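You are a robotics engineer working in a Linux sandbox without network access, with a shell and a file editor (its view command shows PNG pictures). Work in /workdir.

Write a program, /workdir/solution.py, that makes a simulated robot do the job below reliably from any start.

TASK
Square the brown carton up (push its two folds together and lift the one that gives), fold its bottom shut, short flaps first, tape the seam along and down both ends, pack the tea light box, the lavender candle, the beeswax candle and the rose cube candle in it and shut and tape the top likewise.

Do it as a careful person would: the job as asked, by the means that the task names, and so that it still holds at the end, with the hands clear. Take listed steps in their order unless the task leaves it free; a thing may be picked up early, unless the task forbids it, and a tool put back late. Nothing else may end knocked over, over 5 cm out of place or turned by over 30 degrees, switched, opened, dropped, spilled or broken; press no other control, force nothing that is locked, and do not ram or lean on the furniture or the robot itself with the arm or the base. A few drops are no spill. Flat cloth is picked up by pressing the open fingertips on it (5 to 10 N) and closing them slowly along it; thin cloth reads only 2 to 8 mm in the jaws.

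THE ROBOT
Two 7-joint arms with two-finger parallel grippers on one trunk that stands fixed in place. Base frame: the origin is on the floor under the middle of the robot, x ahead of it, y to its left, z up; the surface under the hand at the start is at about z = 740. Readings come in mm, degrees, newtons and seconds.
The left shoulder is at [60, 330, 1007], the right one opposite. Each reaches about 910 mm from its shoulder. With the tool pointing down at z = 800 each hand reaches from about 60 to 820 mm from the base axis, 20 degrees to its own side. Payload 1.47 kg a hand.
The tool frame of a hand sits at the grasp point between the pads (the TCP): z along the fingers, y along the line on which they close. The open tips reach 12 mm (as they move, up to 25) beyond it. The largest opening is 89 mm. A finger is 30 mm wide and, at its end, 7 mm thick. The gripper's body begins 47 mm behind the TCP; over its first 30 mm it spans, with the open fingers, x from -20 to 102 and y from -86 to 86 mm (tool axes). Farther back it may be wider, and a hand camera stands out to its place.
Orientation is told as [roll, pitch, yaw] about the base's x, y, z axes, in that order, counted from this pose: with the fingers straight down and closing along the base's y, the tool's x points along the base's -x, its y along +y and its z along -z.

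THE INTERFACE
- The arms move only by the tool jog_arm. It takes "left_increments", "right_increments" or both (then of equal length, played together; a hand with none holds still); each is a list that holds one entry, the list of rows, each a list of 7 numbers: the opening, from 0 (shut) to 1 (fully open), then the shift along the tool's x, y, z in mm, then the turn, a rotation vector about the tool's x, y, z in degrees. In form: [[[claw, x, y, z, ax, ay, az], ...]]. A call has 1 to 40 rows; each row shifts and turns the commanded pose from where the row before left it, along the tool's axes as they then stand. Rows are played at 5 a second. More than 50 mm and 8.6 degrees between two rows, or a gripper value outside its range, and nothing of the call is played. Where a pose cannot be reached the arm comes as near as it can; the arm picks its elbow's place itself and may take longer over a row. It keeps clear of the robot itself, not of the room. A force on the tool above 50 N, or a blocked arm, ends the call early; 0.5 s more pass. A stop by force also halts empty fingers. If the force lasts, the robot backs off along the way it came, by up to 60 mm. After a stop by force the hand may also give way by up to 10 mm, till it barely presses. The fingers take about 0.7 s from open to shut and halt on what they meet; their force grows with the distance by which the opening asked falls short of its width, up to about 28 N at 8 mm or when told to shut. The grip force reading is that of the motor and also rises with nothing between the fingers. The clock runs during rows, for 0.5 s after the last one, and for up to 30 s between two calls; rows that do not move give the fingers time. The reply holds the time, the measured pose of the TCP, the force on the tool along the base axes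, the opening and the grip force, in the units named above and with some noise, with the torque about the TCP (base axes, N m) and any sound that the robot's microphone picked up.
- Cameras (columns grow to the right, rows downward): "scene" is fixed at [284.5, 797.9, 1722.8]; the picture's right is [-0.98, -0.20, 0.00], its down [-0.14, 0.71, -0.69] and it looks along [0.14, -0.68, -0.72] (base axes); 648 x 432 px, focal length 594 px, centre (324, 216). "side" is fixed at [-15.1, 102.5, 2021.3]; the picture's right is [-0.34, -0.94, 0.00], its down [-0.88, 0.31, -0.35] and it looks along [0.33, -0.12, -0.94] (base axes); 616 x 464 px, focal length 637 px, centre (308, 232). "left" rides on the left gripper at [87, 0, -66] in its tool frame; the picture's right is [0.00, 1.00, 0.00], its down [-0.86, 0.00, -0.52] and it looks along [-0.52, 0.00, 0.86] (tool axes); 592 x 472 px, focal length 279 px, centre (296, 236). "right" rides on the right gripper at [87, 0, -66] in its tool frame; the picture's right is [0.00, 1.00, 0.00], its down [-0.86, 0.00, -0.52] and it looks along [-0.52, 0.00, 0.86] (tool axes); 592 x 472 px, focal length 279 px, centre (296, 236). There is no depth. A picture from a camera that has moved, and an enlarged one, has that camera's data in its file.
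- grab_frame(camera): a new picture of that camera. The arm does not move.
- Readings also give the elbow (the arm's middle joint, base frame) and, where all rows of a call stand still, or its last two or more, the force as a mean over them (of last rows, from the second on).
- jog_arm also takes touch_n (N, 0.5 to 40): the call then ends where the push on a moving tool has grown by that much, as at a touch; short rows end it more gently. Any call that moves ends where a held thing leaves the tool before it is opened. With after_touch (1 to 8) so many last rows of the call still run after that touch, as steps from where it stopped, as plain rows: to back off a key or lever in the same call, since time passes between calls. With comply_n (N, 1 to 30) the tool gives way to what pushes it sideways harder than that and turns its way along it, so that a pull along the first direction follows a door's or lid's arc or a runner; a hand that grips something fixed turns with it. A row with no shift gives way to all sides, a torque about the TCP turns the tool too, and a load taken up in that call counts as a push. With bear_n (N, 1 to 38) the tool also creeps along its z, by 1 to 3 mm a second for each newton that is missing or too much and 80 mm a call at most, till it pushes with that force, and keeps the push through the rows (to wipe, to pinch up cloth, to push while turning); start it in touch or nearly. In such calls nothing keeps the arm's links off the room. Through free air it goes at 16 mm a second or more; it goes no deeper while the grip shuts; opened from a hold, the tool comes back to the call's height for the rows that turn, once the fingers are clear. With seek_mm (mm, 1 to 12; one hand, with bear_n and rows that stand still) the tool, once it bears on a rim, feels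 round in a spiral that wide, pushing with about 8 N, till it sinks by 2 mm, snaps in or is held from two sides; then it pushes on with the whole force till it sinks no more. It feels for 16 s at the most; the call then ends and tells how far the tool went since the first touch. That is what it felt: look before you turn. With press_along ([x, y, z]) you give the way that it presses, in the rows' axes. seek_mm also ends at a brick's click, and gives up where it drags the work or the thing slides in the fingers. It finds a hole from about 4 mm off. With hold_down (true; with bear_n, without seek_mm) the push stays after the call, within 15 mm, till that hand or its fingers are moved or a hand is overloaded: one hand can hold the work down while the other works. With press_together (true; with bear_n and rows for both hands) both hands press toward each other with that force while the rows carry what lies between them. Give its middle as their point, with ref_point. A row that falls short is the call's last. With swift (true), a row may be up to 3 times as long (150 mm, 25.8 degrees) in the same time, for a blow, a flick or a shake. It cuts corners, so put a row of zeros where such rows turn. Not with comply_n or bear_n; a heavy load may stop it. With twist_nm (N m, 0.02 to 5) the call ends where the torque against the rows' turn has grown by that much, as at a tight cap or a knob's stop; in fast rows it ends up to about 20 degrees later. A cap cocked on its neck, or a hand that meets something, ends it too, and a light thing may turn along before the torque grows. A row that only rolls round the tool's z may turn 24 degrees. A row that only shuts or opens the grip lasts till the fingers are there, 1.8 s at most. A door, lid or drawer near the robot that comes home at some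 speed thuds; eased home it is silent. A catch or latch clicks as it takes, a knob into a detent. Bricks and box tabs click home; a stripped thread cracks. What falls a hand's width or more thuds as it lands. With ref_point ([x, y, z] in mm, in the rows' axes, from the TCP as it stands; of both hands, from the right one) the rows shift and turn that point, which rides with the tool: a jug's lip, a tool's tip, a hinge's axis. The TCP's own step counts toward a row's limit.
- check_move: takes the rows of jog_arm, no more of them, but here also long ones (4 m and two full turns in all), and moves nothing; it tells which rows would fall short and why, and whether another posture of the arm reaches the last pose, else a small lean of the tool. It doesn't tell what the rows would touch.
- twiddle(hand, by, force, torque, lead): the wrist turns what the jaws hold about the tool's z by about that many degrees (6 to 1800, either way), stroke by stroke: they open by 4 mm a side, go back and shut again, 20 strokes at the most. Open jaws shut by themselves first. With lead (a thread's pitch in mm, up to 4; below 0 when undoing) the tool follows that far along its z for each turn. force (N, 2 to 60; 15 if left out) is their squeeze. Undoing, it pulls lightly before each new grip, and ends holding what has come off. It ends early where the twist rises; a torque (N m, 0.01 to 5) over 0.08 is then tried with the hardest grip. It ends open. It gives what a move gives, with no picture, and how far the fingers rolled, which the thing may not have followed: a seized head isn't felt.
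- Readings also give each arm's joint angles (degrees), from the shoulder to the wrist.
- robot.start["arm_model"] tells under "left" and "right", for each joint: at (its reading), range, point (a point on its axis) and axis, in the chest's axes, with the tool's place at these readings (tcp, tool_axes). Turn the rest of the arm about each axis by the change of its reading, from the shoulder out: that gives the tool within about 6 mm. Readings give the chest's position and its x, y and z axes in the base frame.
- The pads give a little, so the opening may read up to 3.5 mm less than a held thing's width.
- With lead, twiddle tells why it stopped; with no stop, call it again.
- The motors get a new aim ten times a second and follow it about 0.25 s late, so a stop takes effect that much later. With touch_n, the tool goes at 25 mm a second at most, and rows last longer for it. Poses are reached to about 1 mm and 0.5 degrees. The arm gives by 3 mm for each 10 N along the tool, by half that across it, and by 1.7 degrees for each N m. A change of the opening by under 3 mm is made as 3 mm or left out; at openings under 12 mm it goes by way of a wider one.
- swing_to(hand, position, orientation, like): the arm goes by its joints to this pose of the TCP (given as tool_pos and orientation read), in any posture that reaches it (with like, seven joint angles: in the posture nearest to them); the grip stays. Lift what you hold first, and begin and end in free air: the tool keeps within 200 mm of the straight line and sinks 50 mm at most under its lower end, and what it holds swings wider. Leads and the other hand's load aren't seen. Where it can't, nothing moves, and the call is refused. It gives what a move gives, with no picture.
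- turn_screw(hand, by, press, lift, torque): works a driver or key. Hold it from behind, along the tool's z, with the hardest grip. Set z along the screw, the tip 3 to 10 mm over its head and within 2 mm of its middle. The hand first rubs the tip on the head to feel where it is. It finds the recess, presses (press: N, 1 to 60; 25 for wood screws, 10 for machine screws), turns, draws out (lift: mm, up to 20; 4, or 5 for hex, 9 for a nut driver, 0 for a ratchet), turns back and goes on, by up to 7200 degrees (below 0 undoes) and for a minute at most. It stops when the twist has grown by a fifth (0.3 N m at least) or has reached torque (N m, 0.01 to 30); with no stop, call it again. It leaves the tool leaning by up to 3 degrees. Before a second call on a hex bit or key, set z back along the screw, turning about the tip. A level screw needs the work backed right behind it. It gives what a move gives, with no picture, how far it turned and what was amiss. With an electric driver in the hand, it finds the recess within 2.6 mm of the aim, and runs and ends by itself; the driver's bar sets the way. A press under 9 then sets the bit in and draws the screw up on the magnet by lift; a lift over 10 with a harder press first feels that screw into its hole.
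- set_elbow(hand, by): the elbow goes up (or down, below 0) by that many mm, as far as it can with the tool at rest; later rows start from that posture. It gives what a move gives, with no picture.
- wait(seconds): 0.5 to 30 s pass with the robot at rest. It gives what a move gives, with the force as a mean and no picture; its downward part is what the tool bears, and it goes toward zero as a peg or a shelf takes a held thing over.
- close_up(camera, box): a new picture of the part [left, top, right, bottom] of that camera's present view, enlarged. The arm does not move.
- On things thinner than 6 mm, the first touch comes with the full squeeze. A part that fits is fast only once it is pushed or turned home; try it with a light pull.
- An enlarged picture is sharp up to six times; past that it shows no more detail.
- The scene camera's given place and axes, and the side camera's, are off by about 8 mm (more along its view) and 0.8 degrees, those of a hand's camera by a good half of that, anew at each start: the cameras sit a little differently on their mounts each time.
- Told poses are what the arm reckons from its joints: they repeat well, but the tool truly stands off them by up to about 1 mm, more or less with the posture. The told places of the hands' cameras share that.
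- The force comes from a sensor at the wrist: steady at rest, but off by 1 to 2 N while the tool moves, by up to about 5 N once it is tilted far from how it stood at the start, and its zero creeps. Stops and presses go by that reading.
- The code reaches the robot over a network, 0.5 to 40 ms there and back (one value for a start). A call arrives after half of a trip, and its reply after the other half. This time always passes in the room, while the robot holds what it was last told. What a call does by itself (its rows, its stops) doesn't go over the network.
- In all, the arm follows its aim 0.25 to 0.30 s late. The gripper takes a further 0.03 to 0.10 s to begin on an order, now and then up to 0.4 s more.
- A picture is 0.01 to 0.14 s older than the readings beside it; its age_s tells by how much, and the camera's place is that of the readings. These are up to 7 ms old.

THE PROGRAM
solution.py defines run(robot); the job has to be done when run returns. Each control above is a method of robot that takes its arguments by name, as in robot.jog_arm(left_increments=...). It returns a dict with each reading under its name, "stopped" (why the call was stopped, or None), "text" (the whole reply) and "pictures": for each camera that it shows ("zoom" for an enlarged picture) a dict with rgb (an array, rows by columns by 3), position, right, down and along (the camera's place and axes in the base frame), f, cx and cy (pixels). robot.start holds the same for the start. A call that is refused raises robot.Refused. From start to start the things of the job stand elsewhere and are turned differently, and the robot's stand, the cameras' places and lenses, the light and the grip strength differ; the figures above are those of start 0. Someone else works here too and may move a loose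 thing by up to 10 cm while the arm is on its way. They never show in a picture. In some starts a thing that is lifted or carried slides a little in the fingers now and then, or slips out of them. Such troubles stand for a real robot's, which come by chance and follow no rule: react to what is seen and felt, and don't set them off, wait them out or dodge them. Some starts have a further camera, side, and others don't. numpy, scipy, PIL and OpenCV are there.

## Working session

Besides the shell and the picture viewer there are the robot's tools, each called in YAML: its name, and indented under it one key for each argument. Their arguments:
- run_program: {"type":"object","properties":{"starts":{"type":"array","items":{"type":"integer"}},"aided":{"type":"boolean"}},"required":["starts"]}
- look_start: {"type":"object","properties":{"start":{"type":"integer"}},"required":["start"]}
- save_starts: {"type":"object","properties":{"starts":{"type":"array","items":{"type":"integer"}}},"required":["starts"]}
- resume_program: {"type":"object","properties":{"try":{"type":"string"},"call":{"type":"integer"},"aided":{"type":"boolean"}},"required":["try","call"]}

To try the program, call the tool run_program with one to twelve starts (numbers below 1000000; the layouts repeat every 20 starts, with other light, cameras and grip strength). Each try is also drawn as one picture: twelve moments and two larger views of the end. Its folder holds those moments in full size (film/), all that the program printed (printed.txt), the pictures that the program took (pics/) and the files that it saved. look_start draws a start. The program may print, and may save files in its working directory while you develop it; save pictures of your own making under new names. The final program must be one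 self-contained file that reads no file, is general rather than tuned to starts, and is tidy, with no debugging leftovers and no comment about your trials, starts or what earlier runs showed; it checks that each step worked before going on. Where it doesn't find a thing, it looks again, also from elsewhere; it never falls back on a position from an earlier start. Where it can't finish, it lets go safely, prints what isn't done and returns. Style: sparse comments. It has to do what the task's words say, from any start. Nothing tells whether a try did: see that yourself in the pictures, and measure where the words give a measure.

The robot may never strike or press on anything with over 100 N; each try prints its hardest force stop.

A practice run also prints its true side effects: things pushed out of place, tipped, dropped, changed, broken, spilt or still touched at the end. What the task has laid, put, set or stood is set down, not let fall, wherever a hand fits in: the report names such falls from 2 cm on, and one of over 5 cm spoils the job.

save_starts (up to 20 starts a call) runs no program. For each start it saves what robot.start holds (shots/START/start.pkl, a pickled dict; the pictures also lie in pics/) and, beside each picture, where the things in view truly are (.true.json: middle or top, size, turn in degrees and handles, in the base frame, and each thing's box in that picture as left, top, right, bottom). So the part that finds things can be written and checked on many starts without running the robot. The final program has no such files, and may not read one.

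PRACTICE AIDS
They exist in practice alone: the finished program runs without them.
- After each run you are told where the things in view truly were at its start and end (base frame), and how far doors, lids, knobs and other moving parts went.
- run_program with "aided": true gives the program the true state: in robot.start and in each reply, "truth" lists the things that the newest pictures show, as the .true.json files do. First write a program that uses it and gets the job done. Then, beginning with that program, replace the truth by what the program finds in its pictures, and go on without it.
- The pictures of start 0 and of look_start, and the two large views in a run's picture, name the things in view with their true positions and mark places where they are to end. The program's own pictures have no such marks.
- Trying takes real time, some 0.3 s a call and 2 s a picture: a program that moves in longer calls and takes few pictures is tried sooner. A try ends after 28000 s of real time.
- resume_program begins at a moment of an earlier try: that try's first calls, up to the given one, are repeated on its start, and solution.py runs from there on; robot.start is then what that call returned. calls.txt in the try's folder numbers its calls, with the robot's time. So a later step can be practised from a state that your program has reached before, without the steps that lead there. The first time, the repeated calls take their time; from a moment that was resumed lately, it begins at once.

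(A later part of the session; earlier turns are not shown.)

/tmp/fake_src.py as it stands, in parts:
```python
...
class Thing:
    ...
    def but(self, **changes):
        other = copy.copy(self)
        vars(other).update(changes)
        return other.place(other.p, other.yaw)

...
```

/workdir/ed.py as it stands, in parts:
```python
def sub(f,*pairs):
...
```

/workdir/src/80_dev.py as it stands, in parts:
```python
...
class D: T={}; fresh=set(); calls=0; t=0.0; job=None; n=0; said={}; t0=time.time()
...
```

```bash
cd /workdir && cat build.py fake.py dry.sh p.sh ed.py
```

```text
"""build.py final | dev LAST [statefile]"""
import sys,glob,pickle,zlib,base64,re
s=''.join(open(f).read() for f in sorted(glob.glob('src/[1-7]*.py')))
if sys.argv[1]=='final':
    s=re.sub(r'(?m)^ *note\(.*\n','',s).replace('def view(self, hand, reply=None)','def view(self, hand)').replace('(reply or body.robot.grab_frame(camera=hand))','body.robot.grab_frame(camera=hand)')
else:
    m=pickle.load(open('shots/0/start.pkl','rb'))['arm_model']
    st=base64.b64encode(zlib.compress(open(sys.argv[3],'rb').read())) if len(sys.argv)>3 else None
    s+=open('src/80_dev.py').read()+f'\nMODEL={m!r}\nLAST={int(sys.argv[2])}\nSTATE={st!r}\n'
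open('solution.py','w').write(s)
compile(s,'solution.py','exec')
"""Offline dry run: kinematics only."""
import sys,glob,pickle,json,time,builtins
src=''.join(open(f).read() for f in sorted(glob.glob('/workdir/src/[1-7]*.py')))
src=src.replace('beside(-5, *rises)','beside(-2, *rises)').replace('-12, 12)','0, 0)')
open('/tmp/fake_src.py','w').write(src); exec(compile(src,'/tmp/fake_src.py','exec'))
np.set_printoptions(precision=0,suppress=True,linewidth=200)
V=len(sys.argv)<3
def note(t,show=True):
    if show and (t.startswith(('limber','glide')) and (V or t.startswith('limber') and (max(eval(t[t.index('['):t.index(']')+1]))<8 or float(t[:-1].split()[-2])<0))): print('    ',S.step,t)
def error(x): return ''
def state(x=0): return ''
def gun_true(j): return ''
NAMES={'tea':'tea light box','lavender':'lavender candle','beeswax':'beeswax candle','rose':'rose cube candle','gun':'red tape gun','carton':'brown carton'}
class S: step=''; m={}
def low(k,v): S.m[k]=min(S.m.get(k,1e9),v)
class Fake:
    class Refused(Exception): pass
    def __init__(s,n):
        s.start=pickle.load(open(f'shots/{n}/start.pkl','rb')); s.t=0; ch=np.array(s.start['chest position'])
        s.c={h:Chain(s.start['arm_model'][h],ch) for h in HANDS}; s.q={h:np.array(s.start[h+'_joint angles']) for h in HANDS}
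        s.o={h:89. for h in HANDS}; s.aim={h:s.fk(h) for h in HANDS}; s.start.update(s.reply()); s.j=None
    def fk(s,h): p,R=s.c[h].forward(s.q[h][None])[:2]; return p[0],R[0]
    def reply(s):
        r=dict(time=s.t,stopped=None)
        for h in HANDS:
            p,R=s.fk(h); r.update({h+'_tool_pos':p,h+'_orientation':Rotation.from_matrix(R@DOWN).as_euler('xyz',degrees=True),h+'_wrist_force':np.zeros(3),h+'_opening':s.o[h],h+'_joint angles':s.q[h]})
        return r
    def watch(s):
        L=[]
        for h in HANDS:
            p,R,J,_=s.c[h].forward(s.q[h][None]); B,r=hand_balls(p[0],R[0],s.o[h]); A=np.vstack([np.linspace(J[0,1],J[0,3],5),np.linspace(J[0,3],J[0,5],7)])
            L.append((np.vstack([B,A]),np.r_[r,np.full(12,50)])); B,r=L[-1]
            lf=s.leaf.distance(B)-r; low('leaf',lf.min())
            if s.j and s.j.table:
                for t in s.j.loose.values():
                    if t is not s.j.taken and t is not getattr(s.j,'target',0): low('thing',(t.distance(B)-r).min())
        low('arms',(cdist(L[0][0],L[1][0])-L[0][1][:,None]-L[1][1]).min())
    def jog_arm(s,**k):
        n=max(len(v[0]) for a,v in k.items() if a.endswith('increments'))
        for i in range(n):
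            for h in HANDS:
                if h+'_increments' in k:
                    row=np.array(k[h+'_increments'][0][i]); p,R=s.aim[h]
                    assert np.linalg.norm(row[1:4])<=50 and np.linalg.norm(row[4:])<=8.6,row
                    s.aim[h]=p+R@row[1:4],R@from_rotvec(row[4:]); s.o[h]=row[0]*SPAN
                    if getattr(s,'w',None) and s.w[0]==h: s.o[h]=max(s.o[h],s.w[1])
                    if np.abs(row[1:]).max()>1e-6:
                        Q,pl=s.c[h].solve(*s.aim[h],s.q[h][None],3); dq=np.abs(Q[0]-s.q[h]).max(); s.q[h]=Q[0]; low(h,pl[0])
                        if V and pl[0]<0: print('       bad',h,int(pl[0]),s.aim[h][0],Q[0],terms(s.c[h],Q[0]),int(dq),[f.name for f in __import__('traceback').extract_stack()][-7:-4])
            if i%2==0: s.watch()
        s.t+=n/5+.5; return s.reply()
    def wait(s,seconds): s.t+=seconds+.5; return s.reply()
    def swing_to(s,hand,position,orientation,like):
        q0=s.q[hand]
        for q in np.linspace(q0,like,6): s.q[hand]=q; s.watch()
        s.aim[hand]=s.fk(hand); s.t+=3; return s.reply()
class Dry(Job):
    def survey(s,*things):
        s.scan(SURVEY) if [s.body.unwind(h) for h in HANDS] else 0
        if s.table is None:
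            for x in things:
                t=s.T[NAMES[x.name]]; x.place(t['centre'],t['yaw'])
                if x.name=='gun': x.place(x.at(-93.3,-16.8),x.yaw)
                if x.name=='carton': x.place(x.at(65,0),x.yaw)
    def inspect(s,slack=0,lookout=None):
        s.push(*[s.travel(h,*(lookout or s.overlook)(h)).rest(2) for h in HANDS]); s.looked=s.body.last
    def follow(s,t,v,k): return t.but()
    def feel_table(s,h): return 0
    def bear(s,*a): pass
    def check_gun(s): pass
    def grasp(s,hand,thing,pose,width,sq): s.target=thing; s.body.robot.w=hand,width; super().grasp(hand,thing,pose,width,sq)
    def release(s,*a): super().release(*a); s.body.robot.w=None
    def lay(s,toward,force,*marks):
        for m in marks: s.roll(m)
        return vec(*marks[-1])
    def handle(s,goal):
        f=s.body.force; s.body.force=lambda h: -SIDE[h]*s.box.u*9 if sys._getframe(1).f_code.co_name=='squeeze' else f(h)
        try: super().handle(goal)
        finally: s.body.force=f
    def free_spot(s,t,*h):
        x=super().free_spot(t,*h); print(f'    shift {t.name} {t.p[:2]} by {(x.p-t.p)[:2]}'); return x
def measure_shear(*a): pass
def measure_flaps(box,v,which,*a): return [box.upper_flaps()[k] for k in which]
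def bare_seam(*a): return 0
Eyes.view=lambda *a:None
def terms(c,q):
    p,R,P,A=c.forward(q[None]); J=np.concatenate([np.cross(A,p[:,None]-P)/300,A],2)[0]; P=P[0]
    t=np.r_[q-c.low,c.high-q,(np.linalg.norm(P[5]-P[1])-222)/2,(P[3,2]-P[1,2]+30)/4,(P[5,2]-TABLE-100)/2,200*np.sqrt(np.linalg.eigvalsh(J.T@J)[0]+1e-4)-20]
    return ([f'J{i}lo' for i in range(1,8)]+[f'J{i}hi' for i in range(1,8)]+['near','elbow','wrist','sing'])[t.argmin()],int(t.min())
_ease=Body.ease
def ease(s,path):
    pl,Q=_ease(s,path)
    if V and pl<8:
        c=s.chain[path.hand]; q=Q[:1]; w=(99,)
        for i,(p,R,_) in enumerate(path.rows):
            q2,x=c.solve(p,R,q,3); x=min(x[0],60-2*np.abs(q2-q).max()); q=q2
            if x<w[0]: w=(int(x),i,len(path.rows),p,R[:,2]*10,q[0],terms(c,q[0]))
        print('      worst',*w)
    return pl,Q
Body.ease=ease
def dry(n):
    maps,T=pickle.load(open(f'lay/{n%20}.pkl','rb'))
    r=Fake(n); j=r.j=Dry(r); j.T=T; L=T.get('carton leaflet',dict(yaw=0,centre=(3000,0,0))); A=turn(Z,L['yaw'])
    r.leaf=Solid(vec(*L['centre'])-A[:,1]*28,(420,6,297),A@turn(X,-27))
    def init(s,views,things): s.maps=maps
    Table.__init__=init; print('==',n); t0=time.time()
    for name,step in [('begin',lambda:0)]+j.steps():
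        S.step=name; S.m={}; j.target=j.taken=None
        try:
            if j.table is None: j.take_stock()
            j.make_room()
            try: step()
            except OutOfReach: step()
        except Trouble as e: print('    TROUBLE',name,e); break
        if name=='begin': print('    station',j.station.p[:2],'box',j.box.p[:2],j.box.yaw,*((j.bed.p-j.box.p,j.bed.yaw) if j.bed.apart(j.box) else ()))
        bad={k:int(v) for k,v in S.m.items() if V or v<dict(arms=25,leaf=10,thing=3).get(k,3)}
        if bad: print(f'  {r.t:4.0f} {name}: {bad}')
    print(f'  done {r.t:.0f}s cpu {time.time()-t0:.0f}')
for n in sys.argv[1:]: dry(int(n))
export OMP_NUM_THREADS=1; cd /workdir; (python3 fake.py $1 > /tmp/a 2>&1 & python3 fake.py $2 > /tmp/b 2>&1; wait; cat /tmp/a /tmp/b | sed 's/  */ /g;s/\[ /[/g;s/\.\([] ]\)/\1/g;s/ the / /g' | cut -c1-130 | tr '\n' ';' | sed 's/==/\n==/g')
for R in $(ls -d /workdir/runs/*|tail -${2:-1}); do echo $R; cat $R/log.txt | sed 's/  */ /g;s/\[ /[/g' | cut -c1-200 | tail -${1:-200}; done
def sub(f,*pairs):
    import glob
    f=glob.glob(f'/workdir/src/{f}*.py')[0] if f[0].isdigit() else f; s=open(f).read()
    for a,b in zip(pairs[::2],pairs[1::2]):
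        if isinstance(a,tuple):
            i=s.index(a[0]); k=s.index(a[1],i) if a[1] else len(s); s=s[:i]+b+s[k:]
        else:
            assert s.count(a)==1,(s.count(a),a)
            s=s.replace(a,b)
    open(f,'w').write(s)
```

```bash
cd /workdir && python3 - <<'E'
from ed import sub
sub('80',"calls=D.calls,ends=j.ends)","calls=D.calls,ends=j.ends,bed=vars(j.bed))",
 "j.ends=st.get('ends',1);","j.ends=st.get('ends',1); j.bed=j.box.but(**st['bed']);")
E
python3 build.py dev 99
```

```text
(no output)
```

run_program:
  starts: [4,2,8]
  aided: true

```text
start 4: the program ran to its end; ended at 903 s after 503 calls; force stops 0; side effects: none; picture: runs/052_start4/film.png
truly, at the start (base frame, mm): brown carton middle [482.0, -59.0, 742.0], turned -95.0 degrees; tea light box middle [532.0, 170.0, 758.0], turned 4.0 degrees; brown carton inside top [437.0, -55.0, 808.0], turned -95.0 degrees; lavender candle middle [429.0, 107.0, 760.0], turned -58.0 degrees; beeswax candle middle [690.0, 51.0, 757.0], turned 45.0 degrees; rose cube candle middle [627.0, 178.0, 758.0], turned -107.0 degrees; brown carton back wall middle [471.0, -188.0, 750.0], turned to 178.0 degrees (shut 90.0, open 0.0); brown carton back bottom flap middle [387.0, -181.0, 750.0], turned to 0.0 degrees (shut 90.0, open 0.0); brown carton front bottom flap middle [398.0, -52.0, 742.0], turned to 0.0 degrees (shut 90.0, open 0.0); brown carton left wall middle [484.0, -29.0, 748.0], turned to 2.0 degrees (shut 90.0, open 0.0); brown carton left bottom flap middle [404.0, -22.0, 748.0], turned to 0.0 degrees (shut 90.0, open 0.0); brown carton back top flap middle [555.0, -195.0, 750.0], turned to 0.0 degrees (shut 90.0, open 0.0); brown carton front top flap middle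 [565.0, -66.0, 742.0], turned to 0.0 degrees (shut 90.0, open 0.0); brown carton left top flap middle [564.0, -35.0, 748.0], turned to 0.0 degrees (shut 90.0, open 0.0); red tape gun middle [557.0, -381.0, 769.0], turned -5.0 degrees
truly, at the end (base frame, mm): brown carton middle [551.0, -97.0, 792.0], turned -70.0 degrees; tea light box middle [474.0, -55.0, 765.0], turned 21.0 degrees; brown carton inside top [488.0, -119.0, 748.0], turned -70.0 degrees; lavender candle middle [516.0, -112.0, 764.0], turned -38.0 degrees; beeswax candle middle [462.0, -132.0, 761.0], turned 65.0 degrees; rose cube candle middle [491.0, -185.0, 765.0], turned -70.0 degrees; brown carton right top flap middle [522.0, -211.0, 872.0], turned to -0.0 degrees (shut 90.0, open 0.0); brown carton back top flap middle [395.0, -155.0, 849.0], turned to -78.8 degrees (shut 90.0, open 0.0); brown carton right wall middle [521.0, -211.0, 792.0], turned to 89.1 degrees (shut 90.0, open 0.0); red tape gun middle [557.0, -382.0, 769.0], turned -5.0 degrees; brown carton back wall middle [426.0, -144.0, 792.0], turned to 90.9 degrees (shut 90.0, open 0.0); brown carton front top flap middle [581.0, -86.0, 853.0], turned to -73.3 degrees (shut 90.0, open 0.0); brown carton right bottom flap middle [510.0, -180.0, 746.0], turned to 89.9 degrees (shut 90.0, open 0.0); yellow wax sponge middle [460.0, -511.0, 747.0], turned 0.0 degrees; brown carton left top flap middle [456.0, -30.0, 872.0], turned to 1.4 degrees (shut 90.0, open 0.0); brown carton back bottom flap middle [457.0, -133.0, 742.0], turned to 90.2 degrees (shut 90.0, open 0.0)
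truly, parts that move: brown carton back wall turns from 90 (shut) to 0 (open) degrees: 178 at the start, 46.8 to 178 on the way, 90.9 at the end; brown carton back bottom flap turns from 90 (shut) to 0 (open) degrees: 0 at the start, 0 to 90.4 on the way, 90.2 at the end; brown carton front bottom flap turns from 90 (shut) to 0 (open) degrees: 0 at the start, 0 to 90.4 on the way, 90.2 at the end; brown carton left wall turns from 90 (shut) to 0 (open) degrees: 2 at the start, 2 to 133.2 on the way, 89.1 at the end; brown carton left bottom flap turns from 90 (shut) to 0 (open) degrees: 0 at the start, 0 to 148.3 on the way, 89.9 at the end; brown carton back top flap turns from 90 (shut) to 0 (open) degrees: 0 at the start, -132.1 to 2.6 on the way, -78.8 at the end; brown carton front top flap turns from 90 (shut) to 0 (open) degrees: 0 at the start, -123.5 to 1.3 on the way, -73.3 at the end; brown carton left top flap turns from 90 (shut) to 0 (open) degrees: 0 at the start, 0 to 1.8 on the way, 1.4 at the end
GAVE UP pack the beeswax

start 2: the program ran to its end; ended at 204 s after 112 calls; force stops 0; side effects: none; picture: runs/052_start2/film.png
truly, at the start (base frame, mm): brown carton middle [465.0, -122.0, 742.0], turned -75.0 degrees; tea light box middle [551.0, 100.0, 758.0], turned 15.0 degrees; brown carton inside top [422.0, -134.0, 808.0], turned -75.0 degrees; lavender candle middle [387.0, 97.0, 760.0], turned -112.0 degrees; beeswax candle middle [655.0, -40.0, 757.0], turned 179.0 degrees; rose cube candle middle [705.0, 53.0, 758.0], turned -119.0 degrees; brown carton back bottom flap middle [418.0, -270.0, 750.0], turned to 0.0 degrees (shut 90.0, open 0.0); brown carton back wall middle [499.0, -248.0, 750.0], turned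 to 178.0 degrees (shut 90.0, open 0.0); brown carton front bottom flap middle [384.0, -144.0, 742.0], turned to 0.0 degrees (shut 90.0, open 0.0); brown carton left bottom flap middle [380.0, -114.0, 748.0], turned to 0.0 degrees (shut 90.0, open 0.0); brown carton left wall middle [458.0, -93.0, 748.0], turned to 2.0 degrees (shut 90.0, open 0.0); brown carton back top flap middle [580.0, -226.0, 750.0], turned to 0.0 degrees (shut 90.0, open 0.0); brown carton front top flap middle [546.0, -100.0, 742.0], turned to 0.0 degrees (shut 90.0, open 0.0); brown carton left top flap middle [535.0, -72.0, 748.0], turned to 0.0 degrees (shut 90.0, open 0.0); red tape gun middle [532.0, -406.0, 769.0], turned 0.0 degrees
truly, at the end (base frame, mm): brown carton middle [400.0, -126.0, 742.0], turned -80.0 degrees; tea light box middle [551.0, 100.0, 758.0], turned 15.0 degrees; brown carton inside top [356.0, -134.0, 808.0], turned -80.0 degrees; lavender candle middle [387.0, 97.0, 760.0], turned -112.0 degrees; beeswax candle middle [655.0, -40.0, 757.0], turned 179.0 degrees; rose cube candle middle [705.0, 53.0, 758.0], turned -119.0 degrees; brown carton left top flap middle [462.0, -20.0, 809.0], turned to 0.0 degrees (shut 90.0, open 0.0); brown carton left wall middle [383.0, -34.0, 809.0], turned to 86.4 degrees (shut 90.0, open 0.0); brown carton right wall middle [418.0, -225.0, 808.0], turned to 86.4 degrees (shut 90.0, open 0.0); brown carton right top flap middle [497.0, -210.0, 808.0], turned to -0.0 degrees (shut 90.0, open 0.0); brown carton back top flap middle [484.0, -118.0, 875.0], turned to 0.1 degrees (shut 90.0, open 0.0); brown carton back wall middle [402.0, -134.0, 875.0], turned to 93.6 degrees (shut 90.0, open 0.0); brown carton left bottom flap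 middle [305.0, -50.0, 809.0], turned to 1.3 degrees (shut 90.0, open 0.0); brown carton right bottom flap middle [340.0, -239.0, 808.0], turned to 1.1 degrees (shut 90.0, open 0.0); brown carton back bottom flap middle [319.0, -149.0, 875.0], turned to 0.2 degrees (shut 90.0, open 0.0); red tape gun middle [532.0, -406.0, 769.0], turned 0.0 degrees
truly, parts that move: brown carton back bottom flap turns from 90 (shut) to 0 (open) degrees: 0 at the start, 0 to 0.2 on the way, 0.2 at the end; brown carton back wall turns from 90 (shut) to 0 (open) degrees: 178 at the start, 46 to 178 on the way, 93.6 at the end; brown carton front bottom flap turns from 90 (shut) to 0 (open) degrees: 0 at the start, 0 to 0 on the way, 0 at the end; brown carton left bottom flap turns from 90 (shut) to 0 (open) degrees: 0 at the start, 0 to 1.5 on the way, 1.3 at the end; brown carton left wall turns from 90 (shut) to 0 (open) degrees: 2 at the start, 2 to 134 on the way, 86.4 at the end; brown carton back top flap turns from 90 (shut) to 0 (open) degrees: 0 at the start, 0 to 0.1 on the way, 0.1 at the end; brown carton front top flap turns from 90 (shut) to 0 (open) degrees: 0 at the start, 0 to 0 on the way, 0 at the end; brown carton left top flap turns from 90 (shut) to 0 (open) degrees: 0 at the start, 0 to 0 on the way, 0 at the end
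GAVE UP turn its bottom up

start 8: the program ran to its end; ended at 71 s after 41 calls; force stops 1, the hardest at 50 N; side effects: none; picture: runs/052_start8/film.png
truly, at the start (base frame, mm): brown carton middle [420.0, -135.0, 742.0], turned -90.0 degrees; tea light box middle [599.0, -99.0, 758.0], turned 16.0 degrees; brown carton inside top [375.0, -135.0, 808.0], turned -90.0 degrees; lavender candle middle [303.0, 41.0, 760.0], turned 29.0 degrees; beeswax candle middle [561.0, 98.0, 757.0], turned 33.0 degrees; rose cube candle middle [458.0, 12.0, 758.0], turned 17.0 degrees; brown carton back top flap middle [504.0, -265.0, 750.0], turned to 0.0 degrees (shut 90.0, open 0.0); brown carton back wall middle [420.0, -265.0, 750.0], turned to 178.0 degrees (shut 90.0, open 0.0); red tape gun middle [454.0, -474.0, 769.0], turned 0.0 degrees; brown carton front top flap middle [504.0, -135.0, 742.0], turned to 0.0 degrees (shut 90.0, open 0.0); carton leaflet middle [789.0, -225.0, 873.0], turned -90.0 degrees; brown carton back bottom flap middle [336.0, -265.0, 750.0], turned to 0.0 degrees (shut 90.0, open 0.0); brown carton left top flap middle [500.0, -105.0, 748.0], turned to 0.0 degrees (shut 90.0, open 0.0); brown carton left wall middle [420.0, -105.0, 748.0], turned to 2.0 degrees (shut 90.0, open 0.0); brown carton front bottom flap middle [336.0, -135.0, 742.0], turned to 0.0 degrees (shut 90.0, open 0.0); brown carton left bottom flap middle [340.0, -105.0, 748.0], turned to 0.0 degrees (shut 90.0, open 0.0)
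truly, at the end (base frame, mm): brown carton middle [420.0, -135.0, 742.0], turned -90.0 degrees; tea light box middle [599.0, -99.0, 758.0], turned 16.0 degrees; brown carton inside top [375.0, -135.0, 808.0], turned -90.0 degrees; lavender candle middle [303.0, 41.0, 760.0], turned 29.0 degrees; beeswax candle middle [561.0, 98.0, 757.0], turned 33.0 degrees; rose cube candle middle [458.0, 12.0, 758.0], turned 17.0 degrees; brown carton back top flap middle [504.0, -265.0, 750.0], turned to 0.0 degrees (shut 90.0, open 0.0); brown carton back wall middle [420.0, -265.0, 750.0], turned to 178.0 degrees (shut 90.0, open 0.0); red tape gun middle [540.0, -480.0, 769.0], turned -1.0 degrees; brown carton back bottom flap middle [336.0, -265.0, 750.0], turned to 0.0 degrees (shut 90.0, open 0.0); brown carton front top flap middle [504.0, -135.0, 742.0], turned to 0.0 degrees (shut 90.0, open 0.0); brown carton left top flap middle [500.0, -105.0, 748.0], turned to 0.0 degrees (shut 90.0, open 0.0); brown carton left wall middle [420.0, -105.0, 748.0], turned to 2.0 degrees (shut 90.0, open 0.0); brown carton front bottom flap middle [336.0, -135.0, 742.0], turned to 0.0 degrees (shut 90.0, open 0.0); brown carton left bottom flap middle [340.0, -105.0, 748.0], turned to 0.0 degrees (shut 90.0, open 0.0); carton leaflet middle [789.0, -225.0, 873.0], turned -90.0 degrees
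truly, parts that move: brown carton back top flap turns from 90 (shut) to 0 (open) degrees: 0 at the start, 0 to 0 on the way, 0 at the end; brown carton back wall turns from 90 (shut) to 0 (open) degrees: 178 at the start, 178 to 178 on the way, 178 at the end; brown carton front top flap turns from 90 (shut) to 0 (open) degrees: 0 at the start, 0 to 0 on the way, 0 at the end; brown carton back bottom flap turns from 90 (shut) to 0 (open) degrees: 0 at the start, 0 to 0 on the way, 0 at the end; brown carton left top flap turns from 90 (shut) to 0 (open) degrees: 0 at the start, 0 to 0 on the way, 0 at the end; brown carton left wall turns from 90 (shut) to 0 (open) degrees: 2 at the start, 2 to 2 on the way, 2 at the end; brown carton front bottom flap turns from 90 (shut) to 0 (open) degrees: 0 at the start, 0 to 0 on the way, 0 at the end; brown carton left bottom flap turns from 90 (shut) to 0 (open) degrees: 0 at the start, 0 to 0 on the way, 0 at the end
GAVE UP square the carton up
```

```bash
cd /workdir && sh p.sh 70 3
```

```text
/workdir/runs/052_start2
 24 mount [1.6 1.7 1.3 -0.2 -0.3 -0.2 3.9 0.1 12. -0. 0.2 -0.1] 3825
 24 found carton 0.77 err [0.6 -0.8] 0.2
 24 found gun 0.60 err [-1.4 0.3] -0.8
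 24 found tea 0.88 err [0.1 0. ] -0.2
 24 found rose 0.79 err [-0.7 -0.3] 0.8
 24 found lavender 0.82 err [0.3 0.4] 0.0
 24 found beeswax 0.72 err [0.4 0.8] 0.0
 24 station [480. -130.] box [482.4 -185.5] -75
 35 #### 0 square the carton up (call 18, real 55)
 46 see carton 0.70 1 err [0.2 -0.1] 0.0
 56 slide 7.0 [-0.5 1.7 5. ] [-2. 0. 9.7]
 64 see carton 0.88 1 err [1. 1.6] 0.2
 84 folds [0.7 0.5] 1.2 -1.3
 86 sq 2 F=19.8 du=-3.9 dz=2.3 -0.5 C[466, -82, 742] y-75 t0 Bw=177 Lw=3 Rw=3 
 88 sq 8 F=23.3 du=-4.6 dz=1.2 -0.3 C[467, -82, 742] y-75 t0 Bw=172 Lw=8 Rw=8 
 90 sq 14 F=22.4 du=-4.7 dz=0.5 -0.3 C[467, -82, 742] y-75 t0 Bw=166 Lw=14 Rw=14 
 92 sq 22 F=19.5 du=-4.1 dz=-0.5 -0.3 C[467, -82, 742] y-75 t0 Bw=159 Lw=21 Rw=21 
 94 sq 30 F=12.8 du=-2.4 dz=-2.2 -0.3 C[467, -81, 742] y-75 t0 Bw=151 Lw=29 Rw=29 
 96 sq 40 F=8.4 du=-0.3 dz=-2.9 0.7 C[470, -92, 742] y-75 t0 Bw=142 Lw=38 Rw=38 
 98 sq 50 F=9.7 du=0.8 dz=-3.3 2.4 C[474, -104, 742] y-75 t0 Bw=132 Lw=48 Rw=48 
 100 sq 60 F=7.9 du=1.7 dz=-4.4 5.8 C[477, -115, 742] y-75 t0 Bw=124 Lw=56 Rw=56 
 102 sq 70 F=8.6 du=5.0 dz=-4.6 4.7 C[480, -125, 742] y-75 t0 Bw=115 Lw=65 Rw=65 
 104 sq 80 F=12.5 du=5.7 dz=-3.2 2.7 C[485, -139, 742] y-75 t0 Bw=104 Lw=76 Rw=76 
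 106 sq 90 F=15.5 du=6.1 dz=-1.3 0.8 C[485, -140, 742] y-75 t0 Bw=94 Lw=86 Rw=86 
 108 sq 97 F=15.2 du=3.7 dz=0.0 -0.7 C[485, -143, 742] y-74 t0 Bw=85 Lw=95 Rw=95 
 110 sq 97 F=15.2 du=3.3 dz=0.0 -0.6 C[485, -144, 742] y-74 t0 Bw=85 Lw=95 Rw=95 
 114 sq 104 F=12.3 du=121.1 dz=0.8 90.8 C[485, -144, 742] y-74 t0 Bw=77 Lw=103 Rw=103 
 116 sq 111 F=10.1 du=121.2 dz=1.8 90.8 C[486, -144, 742] y-74 t0 Bw=70 Lw=110 Rw=110 
 118 sq 118 F=8.3 du=121.3 dz=2.3 90.7 C[486, -144, 742] y-74 t0 Bw=63 Lw=117 Rw=117 
 120 sq 125 F=6.2 du=120.7 dz=2.6 90.7 C[486, -144, 742] y-74 t0 Bw=56 Lw=124 Rw=124 
 125 sq 133 F=0.8 du=122.8 dz=-0.7 90.7 C[485, -144, 742] y-74 t0 Bw=46 Lw=134 Rw=134 
 150 see carton 0.78 3 err [-0. 0.4] 0.0
 150 squared 90.0 err [-0. 0.4] 0.0 C[481, -130, 742] y-75 t0 Bw=89 Lw=91 Rw=91 
 152 #### 1 turn its bottom up (call 76, real 293)
 157 limber left [14] [-55. -21. 48. 120. 16. 75. -14.]
 161 limber right [15] [-1. -13. 1. 120. 0. 73. -0.]
 167 see carton 0.79 0 err [-0. 0.4] -0.2
 177 squeeze -3.5 5.0 C[482, -129, 742] y-75 t0 Bw=90 Lw=90 Rw=90 
Trouble: fell short
 186 !!JUMP carton 103 [441.0, -143.0, 835.0]->[400.0, -126.0, 742.0] yaw -72.0->-80.0 fresh=True call 96 dist [143, 143, 176, 158] ['run', 'attempt', 'take_stock', 'park', 'push']
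Trouble: fell short
Trouble: fell short
Trouble: fell short
Trouble: fell short
Trouble: fell short
 203 GAVE UP turn its bottom up
 204 END C[400, -126, 742] y-80 t0 Bt=0 Bw=94 Lt=0 Lw=86 Rt=-0 Rw=86 real 364 cpu 17
/workdir/runs/052_start4
 459 gun grip [42.2 2.5 25.7] 40.8 6.78
 459 true grip resid [0.5 3.1 -0.3] [array([-0.4, 2.4, 0. ])]
 465 touch True 3.1 [-0.3 -0.9 1.4]
 467 touch True 3.1 [0. 0.3 1. ]
 472 gun down 3.1 err [0. -0.5] -0.5
 477 see carton 0.83 3 err [0.4 -1.8] 0.0
 477 seam [46 44 43 44 43 43 43 43 42 42 40 42 42 43 44 45 46 45 47 47 47 47 47 48 47 48 49 48 46 46 48 41 35 36 38 40 41 73 71 72 67 69 66]
 477 bare 0 C[428, -144, 856] y-69 t90 Bb=90 Fb=90 Lb=90 Rb=90 
 478 #### 5 turn it upright (call 246, real 974)
 494 see carton 0.82 0 err [0.4 -1.4] 0.0
 503 squeeze -3.2 5.7 C[429, -144, 857] y-69 t90 Bw=91 Lw=89 Rw=89 
 509 carried 5.6 C[491, -120, 887] y-70 t180 Bw=91 Lw=89 Rw=89 
 517 see carton 0.77 2 err [0.8 0.2] 0.2
 522 limber left [14] [-52. -20. 45. 120. 14. 75. -13.]
 530 see carton 0.77 1 err [1.2 -0.2] 0.2
 540 squeeze -2.9 6.0 C[491, -118, 875] y-70 t180 Bw=91 Lw=89 Rw=89 
 547 carried 5.6 C[553, -97, 805] y-70 t90 Bw=91 Lw=89 Rw=89 
 554 see carton 0.74 1 err [0.7 -1.2] 0.5
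 556 #### 6 open its top wide (call 285, real 1099)
 568 see carton 0.74 0 err [0.7 -0.8] 0.5
 581 spread C[552, -97, 792] y-70 t90 Bt=-132 Ft=-122 Lt=2 Rt=-0 
 595 see carton 0.76 3 err [1.3 -1.3] 0.0
 595 flaps [-72, -78] C[551, -97, 792] y-70 t90 Bt=-79 Ft=-73 Lt=2 Rt=-0 
 598 #### 7 pack the tea (call 302, real 1164)
 608 see tea 0.86 2 err [0.2 -0.7] -0.2
 621 see carton 0.51 2 err [0.8 -1.3] -0.5
 632 down tea -0.4 41.6
 635 !!JUMP tea 13 [479.0, -66.0, 773.0]->[475.0, -56.0, 765.0] yaw 20.0->20.0 fresh=True call 319 dist [649, 21, 649, 74] ['pack', 'convey', 'deliver', 'release', 'push']
 637 see tea 0.81 1 err [-0.9 0.5] 0.5
 638 #### 8 pack the rose (call 322, real 1228)
 644 see rose 0.93 1 err [-0.1 0.3] 0.0
 657 see carton 0.57 3 err [0.2 -0.5] 0.8
 667 down rose 0.6 44.0
 673 see rose 0.84 7 err [-1.3 -2.3] 1.2
 674 #### 9 pack the lavender (call 341, real 1284)
 684 see lavender 0.90 1 err [-0.2 0.6] 0.0
 697 see carton 0.47 2 err [1.3 0.2] 0.0
 707 down lavender 0.4 56.8
 712 see lavender 0.90 2 err [0.3 -0.3] 0.0
 714 #### 10 pack the beeswax (call 362, real 1345)
 723 see beeswax 0.62 2 err [-1.2 0.6] 0.0
 736 see carton 0.51 1 err [1.7 -0.6] 0.0
 745 touch True 15.7 [0.2 0.3 0.9]
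 747 touch True 15.7 [0.2 -0.1 0.9]
 747 down beeswax 15.7 48.8
 751 !!JUMP beeswax 16 [462.0, -132.0, 777.0]->[462.0, -132.0, 761.0] yaw 65.0->65.0 fresh=True call 382 dist [21, 322, 76, 321] ['pack', 'convey', 'deliver', 'release', 'push']
 753 see beeswax 0.30 6 err [-6.9 3.7] 0.0
Trouble: the beeswax is not where it was
 774 found carton 0.52 err [1.1 -1.1] -0.2
 774 found gun 0.69 err [0. -0.9] -1.0
 774 found beeswax 0.37 err [-0.5 5.4] 0.0
 787 found beeswax 0.36 err [-0.1 4.4] 0.0
Trouble: the beeswax is not found
 809 found carton 0.52 err [1.1 -0.7] -0.2
 809 found gun 0.70 err [0.2 -0.9] -1.0
 809 found beeswax 0.36 err [-0.5 5.4] 0.0
 823 found beeswax 0.35 err [-0.5 4.4] 0.0
Trouble: the beeswax is not found
 845 found carton 0.52 err [1.1 -1.1] -0.2
 845 found gun 0.69 err [0. -0.9] -1.0
 845 found beeswax 0.36 err [-0.1 5.4] 0.0
 859 found beeswax 0.35 err [-0.1 4.4] 0.0
Trouble: the beeswax is not found
 881 found carton 0.52 err [1.1 -1.1] -0.2
 881 found gun 0.69 err [0.1 -0.9] -1.0
 881 found beeswax 0.36 err [-0.9 5.4] 0.0
 895 found beeswax 0.35 err [-0.5 4.4] 0.0
Trouble: the beeswax is not found
 902 GAVE UP pack the beeswax
 904 END C[551, -97, 792] y-70 t90 Bt=-79 Ft=-73 Lt=1 Rt=-0 real 1612 cpu 60
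/workdir/runs/052_start8
 24 mount [3.4 3.8 1.8 0. -0. -0.6 0.3 3.9 -8.2 -0.1 -0.3 -0.4] 2384
 24 found carton 0.70 err [0.5 -1.3] 0.0
 24 found gun 0.60 err [-1.9 -0.6] -1.0
 24 found tea 0.88 err [0.1 -0.2] 0.2
 24 found rose 0.89 err [0.1 -0.1] 0.0
 24 found lavender 0.67 err [0.4 0.1] 0.0
 24 found beeswax 0.79 err [0.6 -0.3] 0.0
 24 station [470. -140.] box [420.5 -201.3] -90
 34 #### 0 square the carton up (call 18, real 57)
 44 see gun 0.78 2 err [-0.8 -1.7] -0.8
 55 gun grip [161. 13.3 -24.3] 95.9 0.32
 55 true grip resid [73.7 14.1 -8. ] [array([156. , 13.2, -101.1])]
 58 STOP jog_arm stopped in row 9 (right hand): the force on the tool passed its limit at 50 N (the readings are from after the stop); th
Trouble: stopped in row 9 (right hand): the force on the tool passed its limit at 50 N (the readings are from after the stop); the commanded pose is now the measured one
 62 touch True 20.9 [0.3 0. -2.8]
 63 touch True 21.1 [1.1 0.5 -1.7]
 67 !!JUMP gun 33 [535.0, -479.0, 802.0]->[540.0, -480.0, 769.0] yaw -1.0->-1.0 fresh=True call 39 dist [843, 58, 842, 77] ['<module>', 'run', 'give_up', 'release', 'push']
 70 GAVE UP square the carton up
 72 END C[420, -135, 742] y-90 t0 Bt=0 Bw=178 Ft=0 Lt=0 Lw=2 Rw=2 real 119 cpu 12
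```

```bash
cd /workdir && sed 's/  */ /g;s/\[ /[/g' runs/052_start4/log.txt | cut -c1-170 | grep -v ' sq ' | sed -n '8,92p'
```

```text
 24 station [490. -120.] box [477.8 -124.2] -95
 35 #### 0 square the carton up (call 18, real 55)
 45 see lavender 0.85 1 err [-0.2 0.3] 0.0
 62 down lavender 0.2 56.8
 67 see lavender 0.85 2 err [-0.2 -0.1] 0.0
 71 see carton 0.86 1 err [1.5 0.3] 0.2
 91 folds [0.3 0.7] 0.2 -1.6
 156 see carton 0.79 7 err [0.3 -1.2] 0.2
 156 squared 90.0 err [0.3 -1.2] 0.2 C[481, -101, 742] y-95 t0 Bw=91 Lw=89 Rw=89 
 159 #### 1 turn its bottom up (call 81, real 297)
 169 see carton 0.78 1 err [0.7 -1.2] 0.0
 178 squeeze -3.2 6.0 C[482, -101, 742] y-95 t0 Bw=91 Lw=89 Rw=89 
 182 carried 5.1 C[489, -119, 754] y-70 t1 Bw=92 Lw=88 Rw=88 
 190 see carton 0.75 2 err [1. -0.8] 0.2
 195 limber left [14] [-52. -20. 45. 120. 14. 75. -13.]
 203 see carton 0.75 0 err [1. -1.1] 0.2
 213 squeeze -2.8 5.8 C[489, -120, 742] y-70 t0 Bw=90 Lw=90 Rw=90 
 219 carried 6.0 C[428, -144, 869] y-70 t91 Bw=90 Lw=90 Rw=90 
 228 see carton 0.77 1 err [-0.1 0.2] 0.5
 230 #### 2 fold the bottom's short flaps (call 118, real 409)
 244 see carton 0.78 0 err [-0.1 -0.2] 0.5
 258 short C[426, -143, 856] y-70 t90 Bb=0 Fb=0 Lb=145 Rb=146 
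 277 see carton 0.75 2 err [0.5 -0.2] -0.2
 277 flaps [90, 90] C[426, -143, 856] y-70 t90 Bb=0 Fb=0 Lb=89 Rb=90 
 280 #### 3 fold the bottom's long flaps (call 134, real 497)
 290 long C[427, -143, 856] y-70 t90 Bb=82 Fb=86 Lb=89 Rb=90 
 304 see carton 0.77 2 err [0.5 0.2] 0.5
 304 flaps [50, 48] C[426, -143, 856] y-70 t90 Bb=48 Fb=50 Lb=89 Rb=90 
 306 #### 4 tape the bottom (call 144, real 544)
 316 see gun 0.70 0 err [0. -1.5] -0.5
 329 glide [64.8 -45.6 -55. 121.6 -50.4 62.2 30.2] [82.9 -76. -55.3 129.4 -74.2 47.7 -148.4] 22
 340 gun grip [45.3 1.1 30.1] 31.6 0.23
 340 true grip resid [-0.3 1. -0.4] [array([-0.7, 1.1, 3.1])]
 344 see carton 0.88 1 err [0.5 -0.2] 0.2
 358 held [2.5 0.2 -2.8] C[428, -142, 856] y-70 t90 Bb=90 Fb=90 Lb=90 Rb=90 
 360 [-132. -45. -10.] [-131. -43.8 -10.1] F 0.1 -0.1 
 360 gun grip [45.6 1.5 28.4] 32.9 0.23
 360 true grip resid [0.3 1.1 -1.2] [array([0. , 1.1, 0.5])]
 363 [-108. -45. -10.] [-112.6 -45.9 -9. ] F -3.1 0.7 
 364 [-105. -44.1 -10. ] [-111.9 -45.6 -8.6] F -4.1 0.3 rip
 366 [-103.2 -43.5 -10. ] [-111.1 -45.4 -8.3] F -5.2 0.2 
 367 [-103.2 -26. -10. ] [-111.1 -28.6 -8.2] F -4.9 -0.4 rip
 369 [-103.2 -7.4 -10. ] [-110.8 -9.5 -8.3] F -4.6 -0.2 rip
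 370 [-102.1 -8. -10. ] [-111. -9.8 -8.2] F -5.4 0.4 
 373 [-92.1 17. -10. ] [-91.9 16.5 -9.9] F -0.3 0.1 
 375 [-88.1 10. -10. ] [-86.4 11.7 -10.4] F -1.0 7.0 rip
 379 [-35. 10. 0.] [-34.3 11.6 -0.2] F -1.0 8.2 rip, rip
 381 STOP jog_arm stopped in row 7 (left hand): the held thing left the tool; the commanded pose is now the measured one
 392 [-35. 10. 0.] [-34.6 11.4 -0.1] F -0.1 1.7 
 394 [-35. 7.6 0. ] [-34.6 11.3 -0.1] F -0.8 6.5 rip
 395 [-35. 7. 0.] [-34.5 11.4 -0.2] F -0.9 8.0 
 398 [0. 7. 10.] [-0.7 11.9 10.3] F -1.2 9.4 rip, rip, rip
 399 [0. 7.6 10. ] [-0.3 11.9 10.2] F -0.7 7.4 
 403 [40. 7.6 20. ] [38.1 11.9 20.6] F -0.9 8.1 rip, rip
 406 [40. 15.6 52. ] [39.8 15.7 52.2] F 0.4 -0.1 
 406 gun grip [45.5 1.4 29.4] 30.4 0.20
 406 true grip resid [-1.1 1.6 -1.1] [array([-0.6, 0.8, 2.3])]
 408 [40. 9. 52.] [37.7 12.8 53.1] F 0.1 5.0 
 409 [40. 7.8 52. ] [36.9 12.5 53.4] F 0.2 5.9 
 410 [40. 7.1 52. ] [36.2 12.4 53.5] F 0.4 6.5 
 412 [65. 7.1 52. ] [61.2 12. 53.7] F -0.9 5.5 rip
 413 [65. 6.2 52. ] [61.4 11.8 53.6] F -0.0 7.0 
 415 [90. 6.2 52. ] [86. 11.5 53.6] F -0.9 6.4 rip
 418 [107. -12.5 52. ] [107.9 -13.7 51.7] F 1.3 0.2 
 419 [103. -16.5 52. ] [107.2 -17.7 51.2] F 3.5 0.6 
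 421 [100.5 -15.3 52. ] [106.4 -17.2 50.9] F 4.7 0.5 rip
 422 [99.5 -14.6 52. ] [105.7 -16.8 50.8] F 4.4 -0.5 rip
 423 [98.1 -14.3 52. ] [104.6 -16.1 50.7] F 5.3 0.5 
 424 [98.1 -28.7 52. ] [104.7 -30.3 50.8] F 5.0 0.6 rip
 426 [98.1 -44. 52. ] [104.5 -46. 50.7] F 4.9 0.7 rip
 428 [98.1 -43.5 43. ] [103.6 -45.3 42. ] F 4.6 -0.6 snap
 430 [122. -45.3 45. ] [122.1 -45.6 44.9] F -0.4 0.0 
 432 [100 28 45] [100.7 28. 44.9] F -0.1 0.0 
 439 [-145 95 -10] [-146.3 95.4 -9.9] F -0.3 0.0 
 459 gun grip [42.2 2.5 25.7] 40.8 6.78
 459 true grip resid [0.5 3.1 -0.3] [array([-0.4, 2.4, 0. ])]
 465 touch True 3.1 [-0.3 -0.9 1.4]
 467 touch True 3.1 [0. 0.3 1. ]
 472 gun down 3.1 err [0. -0.5] -0.5
 477 see carton 0.83 3 err [0.4 -1.8] 0.0
 477 seam [46 44 43 44 43 43 43 43 42 42 40 42 42 43 44 45 46 45 47 47 47 47 47 48 47 48 49 48 46 46 48 41 35 36 38 40 41 73 71 72 67 69 66]
 477 bare 0 C[428, -144, 856] y-69 t90 Bb=90 Fb=90 Lb=90 Rb=90 
 478 #### 5 turn it upright (call 246, real 974)
 494 see carton 0.82 0 err [0.4 -1.4] 0.0
 503 squeeze -3.2 5.7 C[429, -144, 857] y-69 t90 Bw=91 Lw=89 Rw=89 
```

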